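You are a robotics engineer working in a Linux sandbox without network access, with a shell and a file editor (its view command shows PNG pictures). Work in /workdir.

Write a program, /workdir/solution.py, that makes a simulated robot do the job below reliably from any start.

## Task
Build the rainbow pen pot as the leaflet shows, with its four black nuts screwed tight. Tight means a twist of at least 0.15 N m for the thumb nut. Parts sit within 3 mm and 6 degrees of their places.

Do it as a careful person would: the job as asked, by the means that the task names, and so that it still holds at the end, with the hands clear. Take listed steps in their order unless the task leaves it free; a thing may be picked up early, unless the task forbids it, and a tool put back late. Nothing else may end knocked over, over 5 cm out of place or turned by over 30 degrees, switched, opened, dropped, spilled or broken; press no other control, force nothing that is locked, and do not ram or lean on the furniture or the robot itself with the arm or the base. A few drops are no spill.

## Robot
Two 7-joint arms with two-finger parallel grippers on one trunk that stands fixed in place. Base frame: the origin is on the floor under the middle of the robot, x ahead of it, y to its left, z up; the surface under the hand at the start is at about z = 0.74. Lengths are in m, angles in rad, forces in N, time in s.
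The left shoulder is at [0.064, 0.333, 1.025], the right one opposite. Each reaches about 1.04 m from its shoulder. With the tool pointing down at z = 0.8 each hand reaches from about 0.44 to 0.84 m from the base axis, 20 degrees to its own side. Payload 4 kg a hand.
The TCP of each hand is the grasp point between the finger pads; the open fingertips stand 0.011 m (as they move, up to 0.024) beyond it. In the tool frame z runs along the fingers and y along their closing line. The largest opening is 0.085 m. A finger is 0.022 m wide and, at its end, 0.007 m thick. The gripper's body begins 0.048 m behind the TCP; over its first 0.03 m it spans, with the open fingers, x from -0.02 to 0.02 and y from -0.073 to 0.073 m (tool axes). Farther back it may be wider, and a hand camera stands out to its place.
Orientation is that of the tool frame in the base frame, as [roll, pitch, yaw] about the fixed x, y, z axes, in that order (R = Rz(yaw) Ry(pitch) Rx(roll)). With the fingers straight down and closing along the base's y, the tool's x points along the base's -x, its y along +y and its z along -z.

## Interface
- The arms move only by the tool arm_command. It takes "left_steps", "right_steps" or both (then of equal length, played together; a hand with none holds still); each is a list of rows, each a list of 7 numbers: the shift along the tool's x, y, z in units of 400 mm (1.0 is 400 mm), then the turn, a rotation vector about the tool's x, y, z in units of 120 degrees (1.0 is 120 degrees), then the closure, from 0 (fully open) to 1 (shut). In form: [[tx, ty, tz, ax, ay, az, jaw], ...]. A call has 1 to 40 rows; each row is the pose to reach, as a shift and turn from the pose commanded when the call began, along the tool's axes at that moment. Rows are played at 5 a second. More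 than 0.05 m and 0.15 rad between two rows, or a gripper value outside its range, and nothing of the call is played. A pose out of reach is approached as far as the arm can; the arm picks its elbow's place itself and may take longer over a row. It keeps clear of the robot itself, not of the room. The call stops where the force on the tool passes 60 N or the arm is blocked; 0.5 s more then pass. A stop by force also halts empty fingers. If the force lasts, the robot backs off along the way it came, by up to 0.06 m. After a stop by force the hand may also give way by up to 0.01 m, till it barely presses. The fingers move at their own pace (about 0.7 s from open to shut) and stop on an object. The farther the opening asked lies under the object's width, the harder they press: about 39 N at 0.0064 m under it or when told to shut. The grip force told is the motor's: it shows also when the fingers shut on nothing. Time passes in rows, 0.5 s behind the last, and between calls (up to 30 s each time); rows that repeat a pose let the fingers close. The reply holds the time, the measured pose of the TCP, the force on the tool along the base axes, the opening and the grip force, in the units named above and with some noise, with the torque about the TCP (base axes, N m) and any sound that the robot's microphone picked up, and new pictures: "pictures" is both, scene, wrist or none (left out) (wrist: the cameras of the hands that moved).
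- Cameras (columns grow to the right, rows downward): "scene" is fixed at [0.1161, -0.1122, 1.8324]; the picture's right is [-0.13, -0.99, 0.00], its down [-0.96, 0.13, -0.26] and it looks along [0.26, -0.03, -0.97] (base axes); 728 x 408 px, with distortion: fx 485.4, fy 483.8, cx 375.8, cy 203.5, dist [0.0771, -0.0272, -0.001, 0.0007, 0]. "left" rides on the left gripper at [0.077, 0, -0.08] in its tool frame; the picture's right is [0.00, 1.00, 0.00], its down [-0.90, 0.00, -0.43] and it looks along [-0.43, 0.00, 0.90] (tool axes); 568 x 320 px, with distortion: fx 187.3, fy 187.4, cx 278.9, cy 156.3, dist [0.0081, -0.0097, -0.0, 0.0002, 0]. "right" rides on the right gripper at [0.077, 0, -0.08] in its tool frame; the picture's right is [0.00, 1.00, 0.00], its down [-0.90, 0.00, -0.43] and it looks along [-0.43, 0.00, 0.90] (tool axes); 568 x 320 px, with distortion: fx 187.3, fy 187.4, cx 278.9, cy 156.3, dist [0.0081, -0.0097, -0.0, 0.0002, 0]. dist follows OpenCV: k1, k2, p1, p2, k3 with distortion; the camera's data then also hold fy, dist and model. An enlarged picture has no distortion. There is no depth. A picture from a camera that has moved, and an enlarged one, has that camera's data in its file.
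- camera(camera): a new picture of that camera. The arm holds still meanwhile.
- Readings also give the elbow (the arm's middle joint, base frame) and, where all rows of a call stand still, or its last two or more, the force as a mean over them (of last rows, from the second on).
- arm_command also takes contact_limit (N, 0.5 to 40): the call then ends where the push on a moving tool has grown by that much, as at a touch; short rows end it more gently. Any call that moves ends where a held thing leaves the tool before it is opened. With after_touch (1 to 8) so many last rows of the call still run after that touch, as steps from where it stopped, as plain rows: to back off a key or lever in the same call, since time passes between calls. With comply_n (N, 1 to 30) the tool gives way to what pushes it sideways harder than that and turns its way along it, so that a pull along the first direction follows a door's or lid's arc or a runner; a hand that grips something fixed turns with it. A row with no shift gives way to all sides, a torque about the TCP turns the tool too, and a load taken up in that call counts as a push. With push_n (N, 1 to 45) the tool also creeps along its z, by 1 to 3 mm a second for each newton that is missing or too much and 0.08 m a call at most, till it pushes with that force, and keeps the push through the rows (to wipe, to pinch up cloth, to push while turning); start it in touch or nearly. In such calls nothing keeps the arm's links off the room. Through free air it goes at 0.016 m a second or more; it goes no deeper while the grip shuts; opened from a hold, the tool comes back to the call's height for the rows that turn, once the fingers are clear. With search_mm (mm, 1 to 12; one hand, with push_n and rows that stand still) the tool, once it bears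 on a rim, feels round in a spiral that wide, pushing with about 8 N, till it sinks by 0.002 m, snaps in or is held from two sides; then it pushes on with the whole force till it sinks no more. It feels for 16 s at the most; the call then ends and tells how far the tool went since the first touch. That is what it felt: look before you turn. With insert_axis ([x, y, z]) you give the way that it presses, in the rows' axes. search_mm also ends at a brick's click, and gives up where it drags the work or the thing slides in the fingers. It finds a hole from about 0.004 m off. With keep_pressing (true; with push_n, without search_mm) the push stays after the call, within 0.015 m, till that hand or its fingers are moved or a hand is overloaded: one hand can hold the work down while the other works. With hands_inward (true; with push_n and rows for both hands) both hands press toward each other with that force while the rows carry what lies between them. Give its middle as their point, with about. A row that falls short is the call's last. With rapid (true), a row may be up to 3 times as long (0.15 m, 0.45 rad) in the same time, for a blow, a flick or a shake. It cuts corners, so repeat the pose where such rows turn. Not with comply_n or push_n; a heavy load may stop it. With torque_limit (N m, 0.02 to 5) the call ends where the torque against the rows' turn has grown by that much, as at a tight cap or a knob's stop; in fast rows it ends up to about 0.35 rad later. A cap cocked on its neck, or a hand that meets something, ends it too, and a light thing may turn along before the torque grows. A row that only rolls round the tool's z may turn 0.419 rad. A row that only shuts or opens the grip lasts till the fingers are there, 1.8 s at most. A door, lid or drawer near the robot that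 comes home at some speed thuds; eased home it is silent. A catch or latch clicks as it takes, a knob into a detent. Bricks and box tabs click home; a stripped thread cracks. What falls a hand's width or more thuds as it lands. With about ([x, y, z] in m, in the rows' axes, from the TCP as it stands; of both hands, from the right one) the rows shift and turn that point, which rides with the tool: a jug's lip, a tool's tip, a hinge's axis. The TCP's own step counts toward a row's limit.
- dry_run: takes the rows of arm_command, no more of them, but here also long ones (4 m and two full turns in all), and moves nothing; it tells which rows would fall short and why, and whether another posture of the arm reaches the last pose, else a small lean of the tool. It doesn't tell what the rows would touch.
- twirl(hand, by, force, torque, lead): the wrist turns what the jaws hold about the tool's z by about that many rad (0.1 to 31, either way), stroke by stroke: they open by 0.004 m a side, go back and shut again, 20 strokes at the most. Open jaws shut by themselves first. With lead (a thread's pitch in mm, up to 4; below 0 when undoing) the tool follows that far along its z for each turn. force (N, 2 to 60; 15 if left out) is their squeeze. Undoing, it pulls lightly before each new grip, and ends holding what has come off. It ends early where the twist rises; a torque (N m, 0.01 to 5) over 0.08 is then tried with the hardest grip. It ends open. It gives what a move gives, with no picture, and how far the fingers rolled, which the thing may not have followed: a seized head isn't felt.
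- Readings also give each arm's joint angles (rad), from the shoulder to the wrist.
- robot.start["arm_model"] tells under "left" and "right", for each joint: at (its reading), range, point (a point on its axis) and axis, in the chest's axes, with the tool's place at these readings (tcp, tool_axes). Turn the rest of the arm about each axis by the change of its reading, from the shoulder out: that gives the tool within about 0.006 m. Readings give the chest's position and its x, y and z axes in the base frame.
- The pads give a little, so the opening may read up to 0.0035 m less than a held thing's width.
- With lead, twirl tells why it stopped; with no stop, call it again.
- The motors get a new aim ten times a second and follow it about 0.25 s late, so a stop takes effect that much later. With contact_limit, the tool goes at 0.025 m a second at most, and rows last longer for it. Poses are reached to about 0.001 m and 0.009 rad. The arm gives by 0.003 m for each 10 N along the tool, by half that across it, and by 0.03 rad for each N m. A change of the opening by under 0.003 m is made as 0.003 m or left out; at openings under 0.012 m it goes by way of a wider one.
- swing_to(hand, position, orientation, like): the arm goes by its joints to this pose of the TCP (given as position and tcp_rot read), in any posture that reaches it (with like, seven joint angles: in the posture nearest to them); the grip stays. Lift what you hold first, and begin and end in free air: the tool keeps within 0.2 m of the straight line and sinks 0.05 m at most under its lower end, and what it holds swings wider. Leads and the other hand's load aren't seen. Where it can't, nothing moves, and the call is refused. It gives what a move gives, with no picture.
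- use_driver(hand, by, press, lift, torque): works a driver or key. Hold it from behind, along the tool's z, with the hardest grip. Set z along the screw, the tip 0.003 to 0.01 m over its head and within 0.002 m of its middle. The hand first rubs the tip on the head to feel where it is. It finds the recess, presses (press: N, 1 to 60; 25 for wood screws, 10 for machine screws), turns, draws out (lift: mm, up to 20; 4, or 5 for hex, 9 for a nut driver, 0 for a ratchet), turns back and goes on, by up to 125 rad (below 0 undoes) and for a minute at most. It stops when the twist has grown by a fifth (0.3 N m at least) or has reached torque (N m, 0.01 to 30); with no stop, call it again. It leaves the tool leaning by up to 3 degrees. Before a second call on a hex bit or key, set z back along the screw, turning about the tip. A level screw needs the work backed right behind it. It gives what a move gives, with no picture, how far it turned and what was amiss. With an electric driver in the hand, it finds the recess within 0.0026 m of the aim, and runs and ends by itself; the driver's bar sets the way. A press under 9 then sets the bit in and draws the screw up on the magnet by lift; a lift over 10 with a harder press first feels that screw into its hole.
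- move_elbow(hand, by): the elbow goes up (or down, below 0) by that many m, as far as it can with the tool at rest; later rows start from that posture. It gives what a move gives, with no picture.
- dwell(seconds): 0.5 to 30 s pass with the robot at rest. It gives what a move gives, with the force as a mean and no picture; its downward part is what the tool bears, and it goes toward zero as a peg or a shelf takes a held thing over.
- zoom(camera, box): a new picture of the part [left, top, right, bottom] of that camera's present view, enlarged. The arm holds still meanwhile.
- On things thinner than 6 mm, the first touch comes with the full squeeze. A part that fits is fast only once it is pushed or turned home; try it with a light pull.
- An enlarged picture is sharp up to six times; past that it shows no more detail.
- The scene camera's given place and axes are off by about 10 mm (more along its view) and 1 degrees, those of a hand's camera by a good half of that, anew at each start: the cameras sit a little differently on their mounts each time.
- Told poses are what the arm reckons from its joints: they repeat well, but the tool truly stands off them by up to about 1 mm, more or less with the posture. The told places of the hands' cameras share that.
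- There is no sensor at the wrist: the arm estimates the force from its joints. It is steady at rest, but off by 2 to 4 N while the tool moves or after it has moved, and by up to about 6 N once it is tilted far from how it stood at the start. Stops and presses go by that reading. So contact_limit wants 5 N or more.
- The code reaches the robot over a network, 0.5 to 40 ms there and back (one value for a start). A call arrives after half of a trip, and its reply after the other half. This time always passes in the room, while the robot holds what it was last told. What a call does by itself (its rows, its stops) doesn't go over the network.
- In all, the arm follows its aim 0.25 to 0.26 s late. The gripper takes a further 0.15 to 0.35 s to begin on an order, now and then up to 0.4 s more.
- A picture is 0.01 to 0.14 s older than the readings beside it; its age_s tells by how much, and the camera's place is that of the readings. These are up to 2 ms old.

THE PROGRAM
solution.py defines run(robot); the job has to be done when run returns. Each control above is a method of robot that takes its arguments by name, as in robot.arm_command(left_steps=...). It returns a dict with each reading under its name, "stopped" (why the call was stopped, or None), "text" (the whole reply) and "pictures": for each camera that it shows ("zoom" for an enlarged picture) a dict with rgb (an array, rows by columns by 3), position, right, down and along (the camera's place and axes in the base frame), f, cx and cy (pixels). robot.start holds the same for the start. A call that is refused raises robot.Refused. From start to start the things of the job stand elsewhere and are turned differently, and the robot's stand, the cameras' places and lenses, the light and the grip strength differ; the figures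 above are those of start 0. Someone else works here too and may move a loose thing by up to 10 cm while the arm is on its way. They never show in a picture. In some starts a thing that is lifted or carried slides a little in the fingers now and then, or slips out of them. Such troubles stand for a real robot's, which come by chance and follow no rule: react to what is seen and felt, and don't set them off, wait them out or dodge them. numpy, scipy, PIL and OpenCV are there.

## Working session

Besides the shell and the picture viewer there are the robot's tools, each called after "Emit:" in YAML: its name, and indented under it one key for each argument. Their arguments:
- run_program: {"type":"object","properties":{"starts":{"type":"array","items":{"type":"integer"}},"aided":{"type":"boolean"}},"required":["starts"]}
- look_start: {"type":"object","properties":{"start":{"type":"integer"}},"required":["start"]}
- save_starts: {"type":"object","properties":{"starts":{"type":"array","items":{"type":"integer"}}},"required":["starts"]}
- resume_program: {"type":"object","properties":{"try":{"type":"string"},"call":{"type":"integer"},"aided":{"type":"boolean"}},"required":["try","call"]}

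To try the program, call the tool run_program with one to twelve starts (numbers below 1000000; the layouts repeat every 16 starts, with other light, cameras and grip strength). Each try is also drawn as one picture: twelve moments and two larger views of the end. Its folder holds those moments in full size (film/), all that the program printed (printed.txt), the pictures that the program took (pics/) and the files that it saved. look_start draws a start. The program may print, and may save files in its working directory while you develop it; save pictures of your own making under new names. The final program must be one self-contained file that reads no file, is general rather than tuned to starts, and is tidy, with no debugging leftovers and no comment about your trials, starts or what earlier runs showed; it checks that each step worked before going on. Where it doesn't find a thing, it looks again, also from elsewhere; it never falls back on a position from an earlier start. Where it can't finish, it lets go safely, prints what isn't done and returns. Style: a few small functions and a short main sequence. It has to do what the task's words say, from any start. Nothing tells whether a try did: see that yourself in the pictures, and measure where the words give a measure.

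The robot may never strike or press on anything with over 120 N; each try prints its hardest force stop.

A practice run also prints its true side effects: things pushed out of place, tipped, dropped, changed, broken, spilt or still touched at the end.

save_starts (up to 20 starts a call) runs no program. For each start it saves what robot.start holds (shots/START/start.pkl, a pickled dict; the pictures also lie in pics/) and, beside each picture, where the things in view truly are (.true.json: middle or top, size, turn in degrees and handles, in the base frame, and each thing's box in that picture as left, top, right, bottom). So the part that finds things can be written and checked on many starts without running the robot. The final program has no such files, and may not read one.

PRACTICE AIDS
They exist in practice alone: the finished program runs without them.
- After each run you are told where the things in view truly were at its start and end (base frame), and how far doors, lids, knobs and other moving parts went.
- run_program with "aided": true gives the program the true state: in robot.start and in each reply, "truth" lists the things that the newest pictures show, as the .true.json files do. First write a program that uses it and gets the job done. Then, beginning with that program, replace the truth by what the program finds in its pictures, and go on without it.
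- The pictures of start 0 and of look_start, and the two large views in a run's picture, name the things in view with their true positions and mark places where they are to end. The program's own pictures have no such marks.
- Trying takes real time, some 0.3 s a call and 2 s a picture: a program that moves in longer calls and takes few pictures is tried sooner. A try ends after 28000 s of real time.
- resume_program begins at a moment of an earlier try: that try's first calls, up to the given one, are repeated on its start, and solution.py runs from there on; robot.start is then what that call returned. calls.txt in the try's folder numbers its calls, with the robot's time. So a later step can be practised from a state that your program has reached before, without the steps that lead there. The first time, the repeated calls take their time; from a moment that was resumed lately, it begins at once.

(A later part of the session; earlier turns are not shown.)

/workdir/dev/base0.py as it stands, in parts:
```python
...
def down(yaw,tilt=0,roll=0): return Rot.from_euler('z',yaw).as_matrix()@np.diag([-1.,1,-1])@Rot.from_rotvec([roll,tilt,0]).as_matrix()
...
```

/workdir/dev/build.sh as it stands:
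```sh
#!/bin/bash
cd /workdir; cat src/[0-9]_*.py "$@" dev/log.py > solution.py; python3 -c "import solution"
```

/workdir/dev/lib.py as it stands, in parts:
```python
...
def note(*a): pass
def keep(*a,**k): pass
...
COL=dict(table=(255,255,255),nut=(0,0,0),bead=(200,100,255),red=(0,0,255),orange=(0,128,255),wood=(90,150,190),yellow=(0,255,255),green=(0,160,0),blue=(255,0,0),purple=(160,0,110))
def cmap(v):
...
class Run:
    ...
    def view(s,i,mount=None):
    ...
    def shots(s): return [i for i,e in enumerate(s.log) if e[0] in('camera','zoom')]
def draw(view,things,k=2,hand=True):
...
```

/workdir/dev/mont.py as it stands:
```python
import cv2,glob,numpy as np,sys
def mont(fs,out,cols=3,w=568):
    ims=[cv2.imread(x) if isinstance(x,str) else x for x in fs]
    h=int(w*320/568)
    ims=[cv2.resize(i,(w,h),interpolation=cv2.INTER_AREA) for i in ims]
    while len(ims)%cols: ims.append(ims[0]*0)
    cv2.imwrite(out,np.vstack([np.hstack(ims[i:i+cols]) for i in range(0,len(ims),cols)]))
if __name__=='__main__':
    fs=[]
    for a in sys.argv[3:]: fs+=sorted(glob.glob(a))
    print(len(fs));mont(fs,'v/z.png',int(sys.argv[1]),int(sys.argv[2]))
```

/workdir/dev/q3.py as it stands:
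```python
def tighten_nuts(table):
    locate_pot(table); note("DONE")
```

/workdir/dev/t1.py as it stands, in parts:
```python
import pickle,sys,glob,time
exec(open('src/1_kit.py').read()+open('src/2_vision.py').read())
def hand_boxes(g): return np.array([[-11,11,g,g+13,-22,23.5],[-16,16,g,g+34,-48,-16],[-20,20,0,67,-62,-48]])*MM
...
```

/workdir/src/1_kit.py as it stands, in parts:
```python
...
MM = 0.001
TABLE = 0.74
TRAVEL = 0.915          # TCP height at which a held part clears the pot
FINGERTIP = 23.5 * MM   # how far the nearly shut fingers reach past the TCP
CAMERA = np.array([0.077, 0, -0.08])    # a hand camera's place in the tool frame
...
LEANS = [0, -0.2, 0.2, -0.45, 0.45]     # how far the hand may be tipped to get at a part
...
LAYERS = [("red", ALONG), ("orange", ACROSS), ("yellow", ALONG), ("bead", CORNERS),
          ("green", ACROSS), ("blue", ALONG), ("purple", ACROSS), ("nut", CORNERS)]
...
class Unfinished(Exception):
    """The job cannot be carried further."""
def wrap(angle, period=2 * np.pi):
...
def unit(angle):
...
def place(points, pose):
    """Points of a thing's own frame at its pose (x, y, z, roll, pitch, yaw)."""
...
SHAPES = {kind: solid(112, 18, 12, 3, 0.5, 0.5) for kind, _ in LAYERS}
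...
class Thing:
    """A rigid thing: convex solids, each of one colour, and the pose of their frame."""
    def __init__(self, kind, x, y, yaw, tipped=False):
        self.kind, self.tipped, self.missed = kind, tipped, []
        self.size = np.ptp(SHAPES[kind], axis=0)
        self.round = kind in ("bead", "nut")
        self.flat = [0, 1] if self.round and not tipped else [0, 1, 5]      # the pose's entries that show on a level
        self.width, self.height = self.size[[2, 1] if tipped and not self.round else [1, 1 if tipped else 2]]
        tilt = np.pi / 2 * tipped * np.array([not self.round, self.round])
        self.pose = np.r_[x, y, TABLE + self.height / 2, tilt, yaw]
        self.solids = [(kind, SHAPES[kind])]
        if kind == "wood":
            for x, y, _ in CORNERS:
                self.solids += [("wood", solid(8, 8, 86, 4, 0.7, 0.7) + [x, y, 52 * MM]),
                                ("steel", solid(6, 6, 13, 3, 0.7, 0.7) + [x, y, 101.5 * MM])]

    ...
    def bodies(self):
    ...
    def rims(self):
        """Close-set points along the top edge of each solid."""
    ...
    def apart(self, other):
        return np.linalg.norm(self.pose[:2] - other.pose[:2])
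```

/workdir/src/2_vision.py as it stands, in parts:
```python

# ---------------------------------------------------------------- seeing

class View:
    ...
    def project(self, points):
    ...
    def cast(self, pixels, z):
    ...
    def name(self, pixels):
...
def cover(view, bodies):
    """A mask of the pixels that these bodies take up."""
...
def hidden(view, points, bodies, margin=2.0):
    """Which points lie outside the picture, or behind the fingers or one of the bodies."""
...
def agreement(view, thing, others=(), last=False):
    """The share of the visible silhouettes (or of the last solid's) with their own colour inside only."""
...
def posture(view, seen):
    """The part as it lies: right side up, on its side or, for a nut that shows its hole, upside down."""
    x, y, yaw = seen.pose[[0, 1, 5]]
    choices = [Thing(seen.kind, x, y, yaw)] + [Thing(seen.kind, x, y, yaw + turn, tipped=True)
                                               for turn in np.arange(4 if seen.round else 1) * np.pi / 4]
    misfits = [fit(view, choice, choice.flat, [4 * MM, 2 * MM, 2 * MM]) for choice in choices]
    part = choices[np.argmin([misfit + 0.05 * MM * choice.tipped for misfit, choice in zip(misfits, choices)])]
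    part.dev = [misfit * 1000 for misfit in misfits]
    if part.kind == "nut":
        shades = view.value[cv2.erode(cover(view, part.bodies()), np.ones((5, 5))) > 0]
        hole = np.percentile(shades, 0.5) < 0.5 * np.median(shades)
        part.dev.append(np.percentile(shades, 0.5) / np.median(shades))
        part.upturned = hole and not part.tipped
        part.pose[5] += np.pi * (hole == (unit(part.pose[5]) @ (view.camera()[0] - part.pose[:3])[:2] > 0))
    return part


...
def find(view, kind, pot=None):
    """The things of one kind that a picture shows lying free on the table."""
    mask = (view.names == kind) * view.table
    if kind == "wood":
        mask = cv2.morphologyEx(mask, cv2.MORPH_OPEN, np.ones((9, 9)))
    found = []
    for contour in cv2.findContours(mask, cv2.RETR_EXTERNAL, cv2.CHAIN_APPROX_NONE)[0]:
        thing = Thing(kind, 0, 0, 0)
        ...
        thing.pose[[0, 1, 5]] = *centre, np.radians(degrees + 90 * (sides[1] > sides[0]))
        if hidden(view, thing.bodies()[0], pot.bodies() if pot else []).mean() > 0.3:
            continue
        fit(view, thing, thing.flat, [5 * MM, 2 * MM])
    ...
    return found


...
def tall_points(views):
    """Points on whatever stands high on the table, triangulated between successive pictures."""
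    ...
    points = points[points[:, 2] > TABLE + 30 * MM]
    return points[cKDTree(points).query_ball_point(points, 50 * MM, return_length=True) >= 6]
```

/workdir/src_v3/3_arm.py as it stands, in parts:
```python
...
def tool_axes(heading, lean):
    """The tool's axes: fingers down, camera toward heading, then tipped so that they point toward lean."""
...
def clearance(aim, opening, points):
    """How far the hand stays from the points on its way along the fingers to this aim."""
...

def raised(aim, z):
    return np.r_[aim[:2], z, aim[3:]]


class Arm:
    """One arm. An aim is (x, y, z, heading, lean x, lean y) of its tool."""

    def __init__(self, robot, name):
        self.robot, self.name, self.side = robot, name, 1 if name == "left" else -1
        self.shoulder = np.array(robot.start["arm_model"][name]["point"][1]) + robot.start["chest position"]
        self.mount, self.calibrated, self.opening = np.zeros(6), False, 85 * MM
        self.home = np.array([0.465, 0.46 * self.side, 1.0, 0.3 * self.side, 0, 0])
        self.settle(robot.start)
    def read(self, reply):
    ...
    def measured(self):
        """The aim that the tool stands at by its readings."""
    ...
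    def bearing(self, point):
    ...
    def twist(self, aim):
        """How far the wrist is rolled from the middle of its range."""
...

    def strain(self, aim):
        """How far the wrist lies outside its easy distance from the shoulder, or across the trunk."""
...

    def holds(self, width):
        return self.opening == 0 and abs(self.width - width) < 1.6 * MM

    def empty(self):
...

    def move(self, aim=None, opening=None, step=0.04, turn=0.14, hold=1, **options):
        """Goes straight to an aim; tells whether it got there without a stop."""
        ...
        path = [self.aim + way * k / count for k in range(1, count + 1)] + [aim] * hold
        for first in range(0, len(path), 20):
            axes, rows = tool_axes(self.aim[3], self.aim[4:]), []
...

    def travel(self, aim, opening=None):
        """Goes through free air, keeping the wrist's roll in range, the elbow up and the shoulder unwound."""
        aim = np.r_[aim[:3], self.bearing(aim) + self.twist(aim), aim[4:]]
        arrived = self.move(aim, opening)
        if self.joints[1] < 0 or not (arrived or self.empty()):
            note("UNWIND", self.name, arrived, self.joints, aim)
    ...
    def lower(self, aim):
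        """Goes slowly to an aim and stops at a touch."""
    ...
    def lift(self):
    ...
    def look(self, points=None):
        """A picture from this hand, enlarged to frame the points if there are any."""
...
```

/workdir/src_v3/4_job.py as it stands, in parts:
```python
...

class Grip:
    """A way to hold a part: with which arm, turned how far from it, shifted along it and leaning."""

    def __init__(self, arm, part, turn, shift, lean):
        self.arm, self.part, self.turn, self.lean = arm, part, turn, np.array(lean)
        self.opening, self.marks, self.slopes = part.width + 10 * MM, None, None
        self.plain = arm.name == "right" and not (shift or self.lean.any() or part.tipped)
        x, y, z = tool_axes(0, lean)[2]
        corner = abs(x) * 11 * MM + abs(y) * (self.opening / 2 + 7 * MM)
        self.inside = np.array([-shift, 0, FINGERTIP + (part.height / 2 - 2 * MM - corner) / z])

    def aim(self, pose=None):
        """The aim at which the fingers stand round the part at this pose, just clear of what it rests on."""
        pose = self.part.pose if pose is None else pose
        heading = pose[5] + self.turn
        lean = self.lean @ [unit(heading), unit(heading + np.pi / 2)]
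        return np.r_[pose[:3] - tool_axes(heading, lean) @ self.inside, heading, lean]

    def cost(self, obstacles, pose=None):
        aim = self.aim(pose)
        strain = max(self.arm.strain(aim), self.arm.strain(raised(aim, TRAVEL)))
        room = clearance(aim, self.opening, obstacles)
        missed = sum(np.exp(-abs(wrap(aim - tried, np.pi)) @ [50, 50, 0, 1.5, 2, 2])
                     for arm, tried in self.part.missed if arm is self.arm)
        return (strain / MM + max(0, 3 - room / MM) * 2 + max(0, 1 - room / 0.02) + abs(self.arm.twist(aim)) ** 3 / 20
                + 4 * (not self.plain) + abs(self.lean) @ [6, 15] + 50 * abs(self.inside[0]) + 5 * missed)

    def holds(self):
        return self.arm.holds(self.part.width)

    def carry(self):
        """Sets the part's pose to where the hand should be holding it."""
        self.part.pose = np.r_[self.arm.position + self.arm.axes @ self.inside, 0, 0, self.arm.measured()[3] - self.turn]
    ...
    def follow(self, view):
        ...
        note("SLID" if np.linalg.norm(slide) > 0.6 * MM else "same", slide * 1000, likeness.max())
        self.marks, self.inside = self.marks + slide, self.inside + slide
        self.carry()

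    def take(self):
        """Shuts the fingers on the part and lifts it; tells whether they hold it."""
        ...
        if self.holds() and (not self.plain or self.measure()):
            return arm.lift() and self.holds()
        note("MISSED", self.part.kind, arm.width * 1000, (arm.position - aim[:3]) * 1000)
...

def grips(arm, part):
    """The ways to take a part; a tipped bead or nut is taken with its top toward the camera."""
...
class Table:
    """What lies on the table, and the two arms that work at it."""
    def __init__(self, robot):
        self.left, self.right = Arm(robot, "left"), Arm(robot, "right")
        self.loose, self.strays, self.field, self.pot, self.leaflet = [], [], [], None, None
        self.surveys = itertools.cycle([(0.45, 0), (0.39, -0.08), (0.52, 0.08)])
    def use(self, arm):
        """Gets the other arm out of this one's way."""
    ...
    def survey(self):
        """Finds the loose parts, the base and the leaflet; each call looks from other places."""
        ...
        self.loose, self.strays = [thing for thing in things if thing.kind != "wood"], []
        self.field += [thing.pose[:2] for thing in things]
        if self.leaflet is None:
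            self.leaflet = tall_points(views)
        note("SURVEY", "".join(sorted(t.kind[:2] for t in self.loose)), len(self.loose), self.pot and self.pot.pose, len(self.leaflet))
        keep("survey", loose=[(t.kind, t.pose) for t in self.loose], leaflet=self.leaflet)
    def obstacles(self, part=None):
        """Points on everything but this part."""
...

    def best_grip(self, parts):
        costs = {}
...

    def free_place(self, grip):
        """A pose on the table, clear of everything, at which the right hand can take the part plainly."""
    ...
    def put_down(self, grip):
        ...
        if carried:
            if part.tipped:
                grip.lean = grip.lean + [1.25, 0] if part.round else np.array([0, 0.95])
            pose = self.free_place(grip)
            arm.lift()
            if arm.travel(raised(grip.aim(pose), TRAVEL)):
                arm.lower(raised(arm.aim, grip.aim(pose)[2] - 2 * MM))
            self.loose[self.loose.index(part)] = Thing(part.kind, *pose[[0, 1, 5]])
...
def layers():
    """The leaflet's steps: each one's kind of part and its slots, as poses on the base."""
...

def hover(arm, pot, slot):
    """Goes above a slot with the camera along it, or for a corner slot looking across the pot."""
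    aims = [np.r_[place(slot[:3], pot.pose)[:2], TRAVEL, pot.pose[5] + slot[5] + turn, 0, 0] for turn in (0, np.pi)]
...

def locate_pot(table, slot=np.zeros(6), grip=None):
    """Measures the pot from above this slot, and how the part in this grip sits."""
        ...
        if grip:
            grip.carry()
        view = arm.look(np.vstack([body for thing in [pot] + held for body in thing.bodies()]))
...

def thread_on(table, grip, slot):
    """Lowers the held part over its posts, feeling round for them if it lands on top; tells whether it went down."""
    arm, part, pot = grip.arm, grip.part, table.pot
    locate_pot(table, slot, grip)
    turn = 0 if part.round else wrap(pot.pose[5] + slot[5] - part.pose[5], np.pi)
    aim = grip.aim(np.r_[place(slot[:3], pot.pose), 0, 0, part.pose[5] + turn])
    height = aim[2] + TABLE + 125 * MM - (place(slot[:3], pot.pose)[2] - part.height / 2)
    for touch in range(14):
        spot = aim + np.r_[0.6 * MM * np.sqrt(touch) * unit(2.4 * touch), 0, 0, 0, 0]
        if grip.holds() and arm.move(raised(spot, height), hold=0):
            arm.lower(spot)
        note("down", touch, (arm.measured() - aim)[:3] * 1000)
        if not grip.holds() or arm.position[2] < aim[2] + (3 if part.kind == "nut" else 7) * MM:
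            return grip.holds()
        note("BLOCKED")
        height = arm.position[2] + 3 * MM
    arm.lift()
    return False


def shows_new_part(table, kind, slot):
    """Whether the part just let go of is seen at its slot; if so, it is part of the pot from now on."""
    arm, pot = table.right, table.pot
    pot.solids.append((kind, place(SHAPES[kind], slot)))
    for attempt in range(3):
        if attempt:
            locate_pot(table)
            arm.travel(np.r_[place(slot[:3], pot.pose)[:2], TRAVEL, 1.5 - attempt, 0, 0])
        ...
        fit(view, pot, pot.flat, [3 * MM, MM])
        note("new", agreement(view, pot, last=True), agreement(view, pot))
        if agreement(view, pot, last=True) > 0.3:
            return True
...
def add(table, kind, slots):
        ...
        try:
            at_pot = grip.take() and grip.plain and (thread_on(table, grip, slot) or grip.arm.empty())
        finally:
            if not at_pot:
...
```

```bash
cd /workdir && cat > dev/po4.py <<'E'
import sys; sys.path.insert(0,'/workdir/dev')
from lib import *
import collections
st=collections.defaultdict(list);ims=[]
for d in sorted(glob.glob(f'runs/{sys.argv[1]}_start*')):
    r=Run(d[5:])
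    for i in r.shots():
        if 'confirm' not in r.log[i][3] or r.log[i][0]!='zoom': continue
        v=r.view(i);c=v.cast(np.array([v.names.shape[::-1]])/2,TABLE)[0]
        f=[t for k,_ in LAYERS for t in find(v,k) if np.linalg.norm(t.pose[:2]-c[:2])<.035]
        for t in f[:1]:
            p=posture(v,t);n=5 if p.round else 2;a=agreement(v,p)
            st[p.kind if p.round else 'stick'].append((p.dev[0],min(p.dev[1:n]),a,p.dev[-1]))
            if p.tipped or getattr(p,'upturned',0) or a<.7:
                print(d[5:],i,p.kind,p.tipped,np.round(p.dev,2),'%.2f'%a)
                u=v.project(p.pose[None,:3])[0]*2;ims.append(cv2.getRectSubPix(draw(v,[p],2),(240,240),tuple(map(float,u))))
for k,x in st.items(): x=np.array(x);print(k,len(x),'up',np.percentile(x[:,0],[50,90,100]).round(2),'margin',np.percentile(x[:,1]-x[:,0],[0,5,50]).round(2),'agree',np.percentile(x[:,2],[0,5,50]).round(2),'hole',x[:,3].min())
while len(ims)%6: ims.append(ims[0]*0)
if ims: cv2.imwrite('v/z.png',np.vstack([np.hstack(ims[i:i+6]) for i in range(0,len(ims),6)]))
E
time python3 dev/po4.py 021; python3 - <<'E'
import sys; sys.path.insert(0,'/workdir/dev')
from lib import *
r=Run('022_start38')
i=[i for t,i,k in r.kept if t=='photo' and k['tag_']=='stick-side'][0]
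v=r.view(i);cv2.imwrite('v/y.png',np.hstack([draw(v,[],1),cmap(v)]))
E
```

```text
021_start41 373 bead True [0.72 0.71 0.86 0.3  1.18] 1.00
021_start41 375 bead True [0.72 0.68 0.7  0.24 1.  ] 1.00
021_start41 383 bead True [0.82 0.69 1.03 0.23 1.09] 1.00
021_start41 391 bead True [0.68 0.69 1.04 0.29 1.15] 1.00
021_start41 399 bead True [0.69 0.61 0.83 0.17 1.07] 1.00
021_start41 407 bead True [0.78 0.66 0.96 0.27 0.99] 1.00
021_start41 415 bead True [0.69 0.66 0.84 0.26 0.94] 1.00
021_start41 423 bead True [0.82 0.63 1.11 0.26 1.14] 1.00
021_start41 431 bead True [0.75 0.88 1.04 0.24 1.02] 1.00
021_start41 439 bead True [0.7  0.69 0.75 0.23 0.87] 1.00
021_start41 447 bead True [0.75 0.58 0.36 0.21 0.97] 1.00
021_start43 420 nut True [1.03 0.68 1.16 0.88 0.89 0.44] 0.21
stick 181 up [0.09 0.14 0.24] margin [0.14 0.21 0.28] agree [0.8 1.  1. ] hole 0.282394187534585
bead 60 up [0.22 0.72 0.82] margin [-0.59 -0.52  0.36] agree [1. 1. 1.] hole 0.5550091921495003
nut 74 up [0.18 0.25 1.03] margin [-0.35  0.27  0.42] agree [0.21 0.94 1.  ] hole 0.443594366312027
real	1m57.240s
user	1m41.892s
sys	0m2.227s
```

View /workdir/v/z.png

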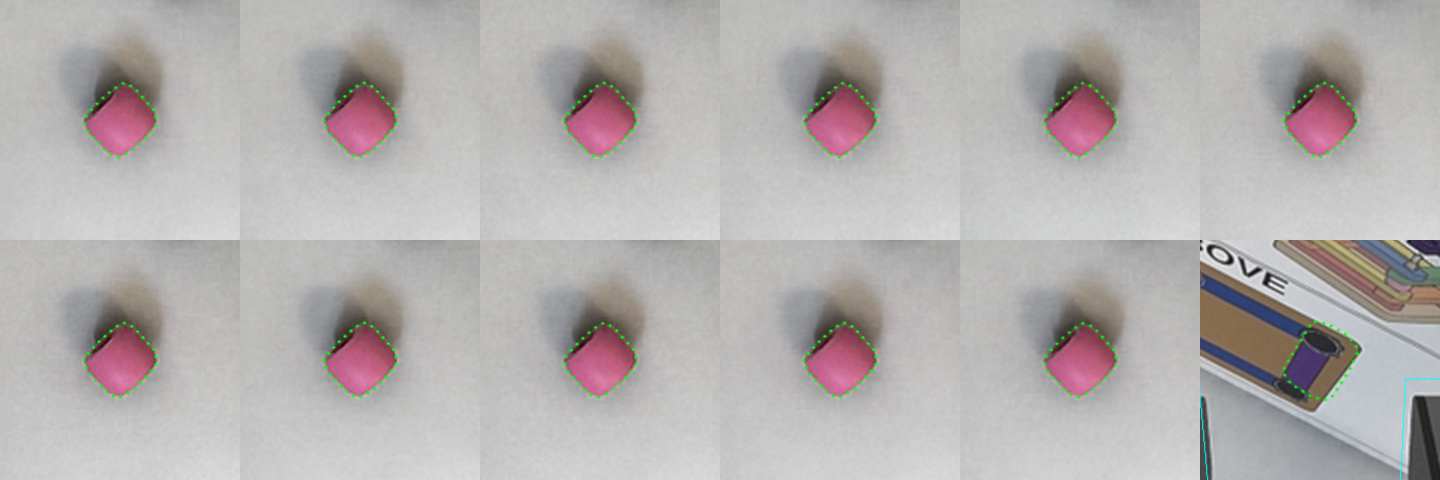

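View /workdir/v/y.png

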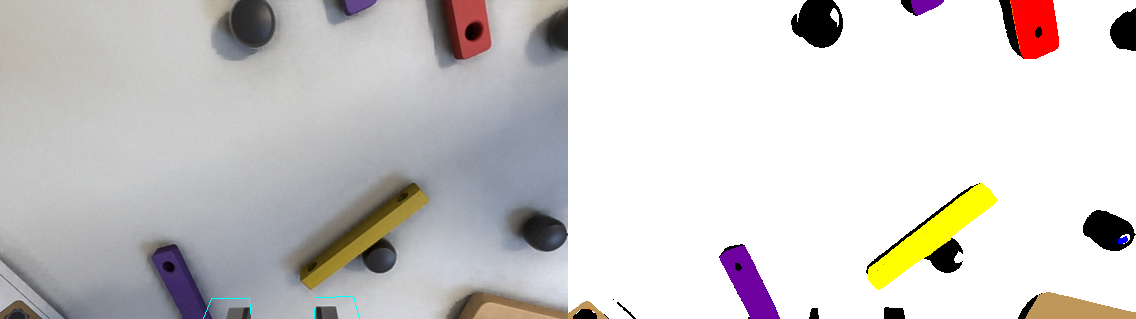

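```bash
cd /workdir && python3 - <<'E'
def sub(p, pairs):
    s=open(p).read()
    for a,b in pairs:
        if isinstance(a,tuple):
            i=s.index(a[0]); j=s.index(a[1],i); s=s[:i]+b+s[j:]
        else:
            assert s.count(a)==1,(p,a,s.count(a)); s=s.replace(a,b)
    open(p,'w').write(s)

sub('src/1_kit.py',[
('''TRAVEL = 0.915          # TCP height at which a held part clears the pot
''','''LOW = 0.802             # TCP height at which a held part clears the loose ones
TRAVEL = 0.907          # TCP height at which a held part clears the pot
'''),
('''        self.kind, self.tipped, self.missed = kind, tipped, []
''','''        self.kind, self.tipped, self.upright, self.missed = kind, tipped, not tipped, []
'''),
('''        return np.linalg.norm(self.pose[:2] - other.pose[:2])
''','''        return np.linalg.norm(self.pose[:2] - other.pose[:2])

    def update(self, seen):
        """Takes over a newer sighting; tells whether the thing lies much as it did."""
        turned = wrap(seen.pose[5] - self.pose[5], np.pi * (1 + (self.kind == "nut"))) * (5 in seen.flat)
        same = (max(self.apart(seen), abs(turned) * self.size[0] / 2) < 6 * MM
                and (self.tipped, self.upright) == (seen.tipped, seen.upright))
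        vars(self).update(vars(seen), missed=self.missed, pose=np.r_[seen.pose[:5], self.pose[5] + turned])
        return same
''')])

sub('src/2_vision.py',[
('''    part.dev = [misfit * 1000 for misfit in misfits]
''','''    note("posture", part.kind, part.tipped, np.array(misfits) * 1000)
'''),
('''        part.dev.append(np.percentile(shades, 0.5) / np.median(shades))
        part.upturned = hole and not part.tipped
''','''        part.upright &= not hole
'''),
('''        shades = view.value[cv2.erode(cover(view, part.bodies()), np.ones((5, 5))) > 0]
        hole = np.percentile(shades, 0.5) < 0.5 * np.median(shades)
''','''        shades = view.value[cv2.erode(cover(view, part.bodies()), np.ones((5, 5))) > 0]
        hole = len(shades) > 0 and np.percentile(shades, 0.5) < 0.5 * np.median(shades)
'''),
('''    """The part as it lies: right side up, on its side or, for a nut that shows its hole, upside down."""
''','''    """The part as it lies: upright, on its side or, for a nut that shows its hole, upside down.

    A nut on its side gets the yaw toward which its top points.
    """
'''),
('''    mask = (view.names == kind) * view.table
''','''    mask = (view.names == kind) * view.table * (1 - cv2.dilate(cover(view, pot.bodies() if pot else []), np.ones((5, 5))))
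'''),
('''        if hidden(view, thing.bodies()[0], pot.bodies() if pot else []).mean() > 0.3:
''','''        if hidden(view, thing.bodies()[0], pot.bodies() if pot else []).mean() > 0.3:
'''),
('''    return points[cKDTree(points).query_ball_point(points, 50 * MM, return_length=True) >= 6]
''','''    return points[cKDTree(points).query_ball_point(points, 50 * MM, return_length=True) >= 6]


def leaflet(points):
    """Close-set points on the sheet that leans through these, drawn out wide enough to take in all of it."""
    if len(points) < 6:
        return np.zeros((0, 3))
    middle = (points.min(0) + points.max(0)) / 2
    plane = least_squares(lambda plane: plane[0] + (points - middle)[:, 1:] @ plane[1:] - points[:, 0],
                          [np.median(points[:, 0]), 0, 0.5], loss="cauchy", f_scale=4 * MM).x
    sheet = np.mgrid[middle[1] - 0.28:middle[1] + 0.28:0.015, TABLE:TABLE + 0.28:0.015].reshape(2, -1).T
    return np.c_[plane[0] + (sheet - middle[1:]) @ plane[1:], sheet]
''')])

sub('src/3_arm.py',[
('''def raised(aim, z):
    return np.r_[aim[:2], z, aim[3:]]
''','''def raised(aim, z):
    return np.r_[aim[:2], z, aim[3:]]


def spaced(aims, step, turn):
    """Aims along a line of them, after the first, that lie no more than a step and a turn apart."""
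    ways = np.diff(aims, axis=0)
    rows = np.r_[0, np.cumsum(np.maximum(np.linalg.norm(ways[:, :3], axis=1) / step,
                                         (abs(ways[:, 3]) + np.linalg.norm(ways[:, 4:], axis=1)) / turn))]
    stops = np.linspace(0, rows[-1], int(rows[-1]) + 2)[1:]
    return list(np.transpose([np.interp(stops, rows, column) for column in np.transpose(aims)]))
'''),
(('    def move(self','        for first in'),'''    def move(self, aim=None, opening=None, via=(), step=0.04, turn=0.14, hold=1, **options):
        """Goes to an aim, straight or by way of others; tells whether it got there without a stop."""
        aim = self.aim if aim is None else np.array(aim, float)
        self.opening = self.opening if opening is None else opening
        path = spaced([self.aim, *via, aim], step, turn) + [aim] * hold
'''),
('''    def strain(self''','''    def unwound(self, aim):
        """The same aim with the heading that lies within the wrist's range."""
        return np.r_[aim[:3], self.bearing(aim) + self.twist(aim), aim[4:]]

    def strain(self'''),
('''    def travel(self, aim, opening=None):''','''    def travel(self, aim, opening=None, **options):'''),
('''        aim = np.r_[aim[:3], self.bearing(aim) + self.twist(aim), aim[4:]]
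        arrived = self.move(aim, opening)
''','''        aim = self.unwound(aim)
        arrived = self.move(aim, opening, **options)
'''),
])

sub('src/4_job.py',[
(('class Grip','    def aim(self'),'''class Grip:
    """A way to hold a part: with which arm, turned how far from it, shifted along it and leaning.

    With shut, the closed fingers stand on the part instead.
    """

    def __init__(self, arm, part, turn, shift, lean, shut=False):
        self.arm, self.part, self.turn, self.lean = arm, part, turn, np.array(lean)
        self.opening, self.marks, self.slopes = 0 if shut else part.width + 10 * MM, None, None
        self.plain = arm.name == "right" and part.upright and not (shift or self.lean.any())
        x, y, z = tool_axes(0, lean)[2]
        corner = abs(x) * 11 * MM + abs(y) * (self.opening / 2 + 7 * MM)
        depth = -part.height / 2 if shut else part.height / 2 - 2 * MM - corner
        self.inside = np.array([-shift, 0, FINGERTIP + depth / z])

'''),
(('    def cost(self','    def holds(self'),'''    def cost(self, obstacles, pose=None):
        aim, part = self.aim(pose), self.part
        strain = max(self.arm.strain(aim), self.arm.strain(raised(aim, TRAVEL)))
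        room = clearance(aim, self.opening, obstacles)
        missed = sum(np.exp(-abs(wrap(aim - tried, np.pi)) @ [50, 50, 0, 1.5, 2, 2])
                     for arm, tried in part.missed if arm is self.arm)
        lean = abs(self.lean + [0.45 * (part.round and not part.upright), 0]) @ [6, 15]
        return (strain / MM + max(0, 3 - room / MM) * 2 + max(0, 1 - room / 0.02) + abs(self.arm.twist(aim)) ** 3 / 20
                + 4 * (not self.plain) + lean + 50 * abs(self.inside[0]) + part.tipped * self.turn + 5 * missed)

'''),
('''    def carry(self):
        """Sets''','''    def expect(self):
        """Sets'''),
('''self.inside + slide
        self.carry()''','''self.inside + slide
        self.expect()'''),
('''            grip.carry()''','''            grip.expect()'''),
('''            return arm.lift() and self.holds()''','''            return arm.move(raised(arm.aim, LOW), hold=0) and self.holds()'''),
(('def grips(arm','# ------'),'''def grips(arm, part, shut=False):
    """The ways to take a part; one that is not upright needs a lean from which the hand can turn it over."""
    turns = np.linspace(0, 2 * np.pi, 2 if 5 in part.flat and not shut else 16, endpoint=False)
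    shifts = [0] if shut else [0, -0.004, 0.004] if part.round else [0, -0.02, 0.02, -0.035, 0.035]
    leans = [lean for lean in LEANS if lean <= 0 or part.upright or not part.round]
    side_leans = LEANS[:3] if part.upright and not part.round else [0]
    return [Grip(arm, part, turn, shift, lean, shut)
            for turn, shift, *lean in itertools.product(turns, shifts, leans, side_leans)]


'''),
('''self.pot, self.leaflet = [], [], [], None, None''','''self.pot, self.leaflet = [], [], [], None, []'''),
('''        self.field += [thing.pose[:2] for thing in things]
        if self.leaflet is None:
            self.leaflet = tall_points(views)
''','''        self.field += [corner[:2] for thing in things for corner in thing.bodies()[0][::6]]
        if not len(self.leaflet):
            self.leaflet = leaflet(tall_points(views))
'''),
(('    def best_grip','    def free_place'),'''    def best_grip(self, parts, shut=False):
        costs = {}
        for part in parts:
            points = self.obstacles(part)
            points = points[np.linalg.norm(points[:, :2] - part.pose[:2], axis=1) < 0.22]
            costs.update({grip: grip.cost(points) for arm in (self.right, self.left) for grip in grips(arm, part, shut)})
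        best = min(costs, key=costs.get)
        note("grip", best.arm.name, best.part.kind, best.aim(), "shift", best.inside[0], "cost", costs[best], shut)
        return best

    def hover(self, grip):
        self.use(grip.arm)
        grip.arm.travel(raised(grip.aim(), TRAVEL), opening=grip.opening)

    def confirm(self, arm, part):
        """Looks at a part and round it; tells whether all lies as it was thought to."""
        found, unchanged = False, True
        for frame in (part.pose[:3] + 0.07 * np.array([[1, 1, 0], [1, -1, 0], [-1, -1, 0], [-1, 1, 0]]), None):
            view = arm.look(frame)
            for thing in (thing for kind, _ in LAYERS for thing in find(view, kind, self.pot) if thing.apart(part) < 0.16):
                known = next((other for other in self.loose + self.strays
                              if other.kind == thing.kind and other.apart(thing) < 17 * MM), None)
                if known is None:
                    note("STRAY", thing.kind, thing.pose[[0, 1, 5]], thing.score)
                    self.strays.append(thing)
                    unchanged = False
                elif known is not part:
                    unchanged &= known.apart(thing) < 6 * MM and known.round or known.update(thing)
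                elif agreement(view, thing := posture(view, thing)) > 0.5:
                    note("seen" if thing.upright else "TIPPED", thing.kind, (thing.pose - known.pose)[:2] * 1000, agreement(view, thing))
                    found, unchanged = True, known.update(thing) and unchanged
            if found:
                return unchanged
        note("LOST", part.kind, part.pose[[0, 1, 5]])
        self.loose.remove(part)
        return False

    def drag(self, part):
        """Draws a hemmed-in part into the open, with the fingertips on its top."""
        grip, others = self.best_grip([part], shut=True), cKDTree(self.obstacles(part)[:, :2])
        way = max(45 * MM * unit(np.arange(12) * np.pi / 6).T,
                  key=lambda way: others.query(part.rims()[:, :2] + way * [[[0.2]], [[0.5]], [[1]]])[0].min(1).prod())
        self.hover(grip)
        grip.arm.lower(raised(grip.arm.aim, grip.aim()[2] - 4 * MM))
        note("DRAG", part.kind, way, grip.arm.position - grip.aim()[:3])
        pressed = grip.arm.aim - [0, 0, 3 * MM, 0, 0, 0]
        grip.arm.move(pressed + np.r_[way, 0, 0, 0, 0], via=[pressed] * 2, step=0.006)
        grip.arm.lift()
        part.pose[:2] += way
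        part.missed.clear()

    def approach(self, kind):
        """Hovers over a part of this kind till a picture confirms that it can be taken; gives the grip for it."""
        surveys = 0
        for _ in range(20):
            parts = [part for part in self.loose if part.kind == kind]
            if parts:
                self.hover(grip := self.best_grip(parts))
                if self.confirm(grip.arm, grip.part):
                    if len(grip.part.missed) < 2 and clearance(grip.aim(), grip.opening, self.obstacles(grip.part)) > 0:
                        return grip
                    self.drag(grip.part)
            elif (surveys := surveys + 1) <= 3:
                self.survey()
        raise Unfinished(f"no {kind} part could be found and taken")

    def route(self, arm, goal):
        """A short curve to the goal that keeps off the pot, within the arm's reach and among the parts."""
        t, centre = np.linspace(0, 1, 40)[:, None], self.pot.pose[:2]
        knots = np.vstack([centre + np.mgrid[-0.4:0.41:0.1, -0.4:0.41:0.1].reshape(2, -1).T, arm.aim[:2], goal[:2]])
        curves = ((1 - t) ** 3 * arm.aim[:2] + 3 * t * (1 - t) ** 2 * knots[:, None, None]
                  + 3 * t ** 2 * (1 - t) * knots[:, None] + t ** 3 * goal[:2]).reshape(-1, len(t), 2)
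        risk = (1 + np.clip(0.18 - np.linalg.norm(curves - centre, axis=2), 0, 0.1) * 100
                + 15 * (Delaunay(self.field).find_simplex(curves) < 0)
                + 100 * (abs(np.linalg.norm(curves - arm.shoulder[:2], axis=2) - 0.48) > 0.22))
        steps = np.linalg.norm(np.diff(curves, axis=1), axis=2)
        return curves[(steps * (risk[:, 1:] + risk[:, :-1])).sum(1).argmin()]

    def carry(self, grip, goal):
        """Takes the held part above a goal, round the pot and low while there is room; tells whether it got there."""
        arm = grip.arm
        path = np.linspace(raised(arm.aim, LOW), raised(arm.unwound(goal), LOW), 40)
        path[:, :2] = self.route(arm, goal)
        clear = [np.linalg.norm(aim[:2] - self.pot.pose[:2]) > 0.16 + abs(grip.inside[0]) and abs(aim[4:]).sum() < 0.1
                 and clearance(aim, grip.opening, self.leaflet) > 0.02 for aim in path]
        low = (clear + [False]).index(False)
        keep("route", path=path, low=low, pot=self.pot.pose, field=self.field, leaflet=self.leaflet)
        arrived = low == 0 or arm.move(path[low - 1], via=path[:low])
        if arm.empty() or arrived and all(clear):
            return not arm.empty()
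        rest = [raised(aim, TRAVEL) for aim in path[min(low, len(path) - 1):]]
        return arm.lift() and arm.travel(rest[-1], via=rest, step=0.025)

'''),
('''            if part.tipped:
                grip.lean = grip.lean + [1.25, 0] if part.round else np.array([0, 0.95])
            pose = self.free_place(grip)
            arm.lift()
            if arm.travel(raised(grip.aim(pose), TRAVEL)):
''','''            if not part.upright:
                grip.lean = np.array([min(grip.lean[0] + 1.25, 0.95), 0] if part.round else [0, 0.95])
            pose = self.free_place(grip)
            if self.carry(grip, grip.aim(pose)) or not arm.empty():
'''),
(('def hover(arm, pot','def locate_pot'),'''def above(arm, pot, slot):
    """The aim above a slot with the camera along it, or for a corner slot looking across the pot."""
    aims = [np.r_[place(slot[:3], pot.pose)[:2], TRAVEL, pot.pose[5] + slot[5] + turn, 0, 0] for turn in (0, np.pi)]
    if slot[0] and slot[1]:
        aims = [np.r_[aims[0][:3], pot.pose[5] + np.arctan2(*way), 0, 0] for way in ([0, -slot[0]], [-slot[1], 0])]
    return min(aims, key=lambda aim: abs(arm.twist(aim)))


'''),
('''        hover(arm, pot, slot)
''','''        arm.travel(above(arm, pot, slot))
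'''),
(('def thread_on','def shows_new'),'''def thread_on(table, grip, slot):
    """Lowers the held part over its posts, feeling round for them if it lands on top; tells whether it went down.

    A nut that has come near its thread may have caught it, so it is never drawn off again.
    """
    arm, part, pot = grip.arm, grip.part, table.pot
    if not table.carry(grip, above(arm, pot, slot)):
        return False
    locate_pot(table, slot, grip)
    turn = 0 if part.round else wrap(pot.pose[5] + slot[5] - part.pose[5], np.pi)
    aim = grip.aim(np.r_[place(slot[:3], pot.pose), 0, 0, part.pose[5] + turn])
    height = aim[2] + TABLE + 125 * MM - (place(slot[:3], pot.pose)[2] - part.height / 2)
    for touch in range(14):
        spot = aim + np.r_[0.6 * MM * np.sqrt(touch) * unit(2.4 * touch), 0, 0, 0, 0]
        if grip.holds() and arm.move(raised(spot, height), hold=0):
            arm.lower(spot)
        note("down", touch, (arm.measured() - aim)[:3] * 1000)
        short = arm.position[2] - aim[2]
        if not grip.holds() or short < (3.7 if part.kind == "nut" and touch < 13 else 7) * MM:
            return grip.holds()
        note("BLOCKED")
        height = arm.position[2] + 3 * MM
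    arm.lift()
    return False


'''),
('''            at_pot = grip.take() and grip.plain and (thread_on(table, grip, slot) or grip.arm.empty())
''','''            if grip.take() and grip.plain:
                at_pot = (thread_on(table, grip, slot)
                          or grip.arm.empty() and np.linalg.norm((grip.arm.position - table.pot.pose[:3])[:2]) < 0.08)
'''),
])
E
cat > dev/rt.py <<'E'
import sys; sys.path.insert(0,'/workdir/dev')
from lib import *
class FakeRobot: pass
ims=[]
for d in sorted(glob.glob('runs/021_start*'))[:6]:
    r=Run(d[5:]);rb=FakeRobot();rb.start=r.log[0][2];T=Table(rb)
    k=[k for t,i,k in r.kept if t=='survey'][0];pp=[k for t,i,k in r.kept if t=='pot'][0]['pot'][0]
    T.pot=Thing('wood',*pp[[0,1,5]]);T.loose=[Thing(kd,*p[[0,1,5]]) for kd,p in k['loose']];T.leaflet=leaflet(k['leaflet'])
    T.field=[c[:2] for t in T.loose+[T.pot] for c in t.bodies()[0][::6]]
    im=np.full((400,520,3),255,'u1');px=lambda p:np.int32(np.c_[(0.4-p[:,1])*470,(0.9-p[:,0])*470])
    for u in px(T.leaflet): cv2.circle(im,tuple(u.tolist()),1,(150,150,150))
    for t in T.loose+[T.pot]: cv2.fillConvexPoly(im,cv2.convexHull(px(t.bodies()[0])),COL[t.kind])
    t0=time.time();info=[]
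    for kind,slots in layers():
        while slots:
            parts=[p for p in T.loose if p.kind==kind]
            if not parts: break
            g=T.best_grip(parts);slot=min(slots,key=lambda s:np.linalg.norm(place(s[:3],T.pot.pose)-g.part.pose[:3]));slots=[s for s in slots if s is not slot]
            room=clearance(g.aim(),g.opening,T.obstacles(g.part))
            if not g.plain: info.append('%s %s lean%s sh%.0f room%.0f'%(kind,g.arm.name[0],g.lean,g.inside[0]*1000,room*1000))
            g.arm.aim=g.aim();goal=above(T.right,T.pot,slot) if g.plain else g.aim(T.free_place(g))
            c=T.route(g.arm,goal);cv2.polylines(im,[px(c)],False,COL[kind],1,cv2.LINE_AA)
            T.loose.remove(g.part);T.pot.solids.append((kind,place(SHAPES[kind],slot)))
    print(d,'%.1fs'%(time.time()-t0),info);ims.append(im)
cv2.imwrite('v/z.png',np.vstack([np.hstack(ims[i:i+3]) for i in range(0,len(ims),3)]))
E
python3 dev/rt.py
```

```text
runs/021_start32 13.0s ['nut r lean[-0.2  0. ] sh0 room70', 'nut r lean[-0.45  0.  ] sh0 room32']
runs/021_start33 9.9s ['orange l lean[0.2 0. ] sh0 room6']
runs/021_start34 5.2s ['red l lean[0.2 0. ] sh0 room4', 'orange l lean[0 0] sh0 room66', 'yellow r lean[0 0] sh20 room9']
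runs/021_start35 5.7s ['green l lean[-0.45 -0.2 ] sh0 room10', 'nut r lean[-0.2  0. ] sh0 room9']
runs/021_start36 8.9s ['bead l lean[0 0] sh0 room31']
runs/021_start37 10.4s ['red l lean[0 0] sh0 room31', 'blue l lean[0 0] sh0 room144', 'purple r lean[0 0] sh-35 room8', 'nut r lean[-0.45  0.  ] sh-4 room-7']
```

View /workdir/v/z.png

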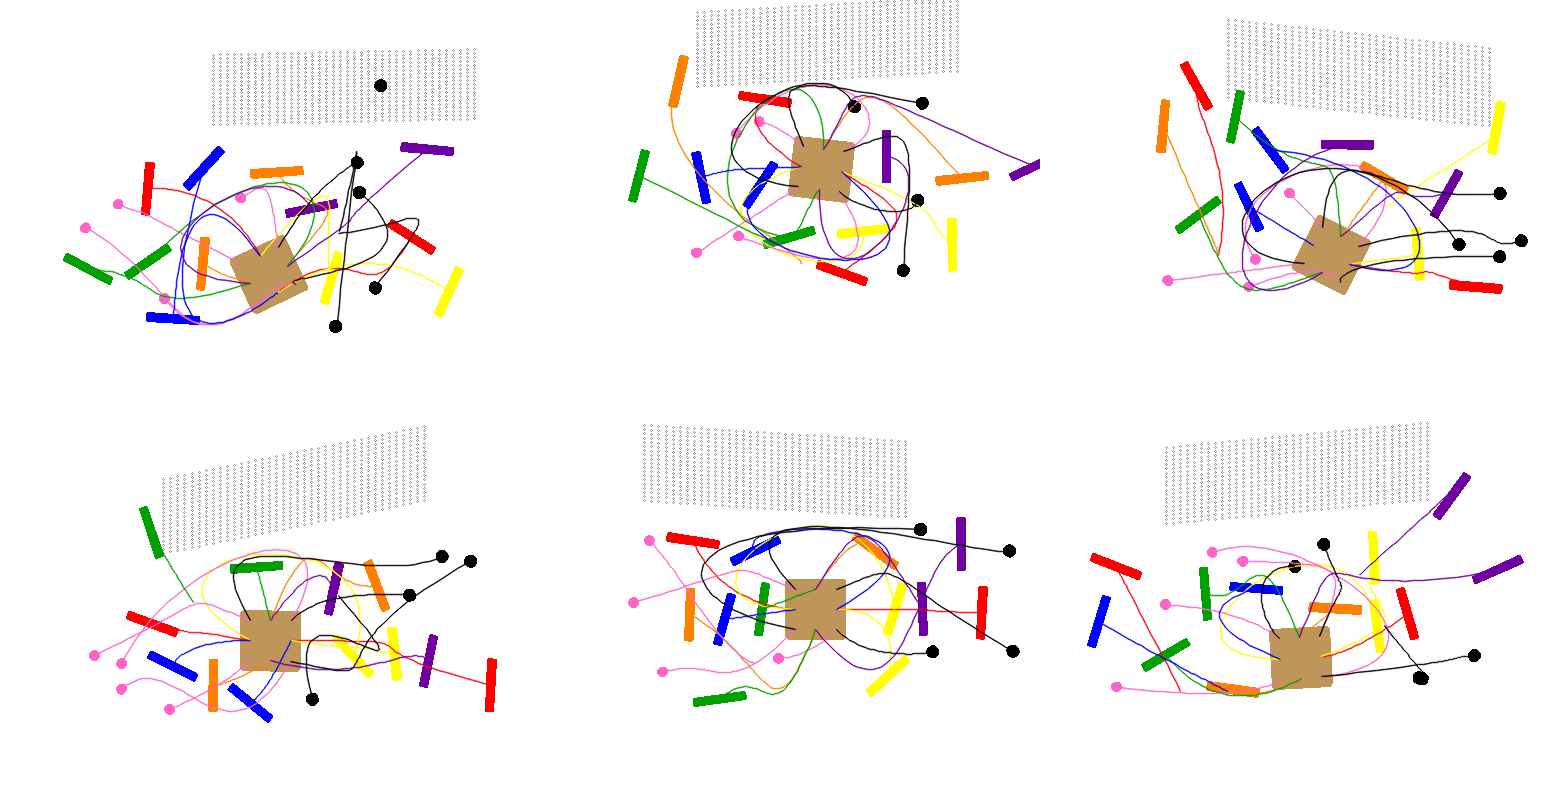

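```bash
cd /workdir && python3 - <<'E'
p='src/4_job.py'; s=open(p).read()
s=s.replace('''        note("new", agreement(view, pot, last=True), agreement(view, pot))
''','''        note("new", kind, agreement(view, pot, last=True), agreement(view, pot))
''')
open(p,'w').write(s)
E
dev/build.sh dev/q3.py
```

```text
(no output)
```

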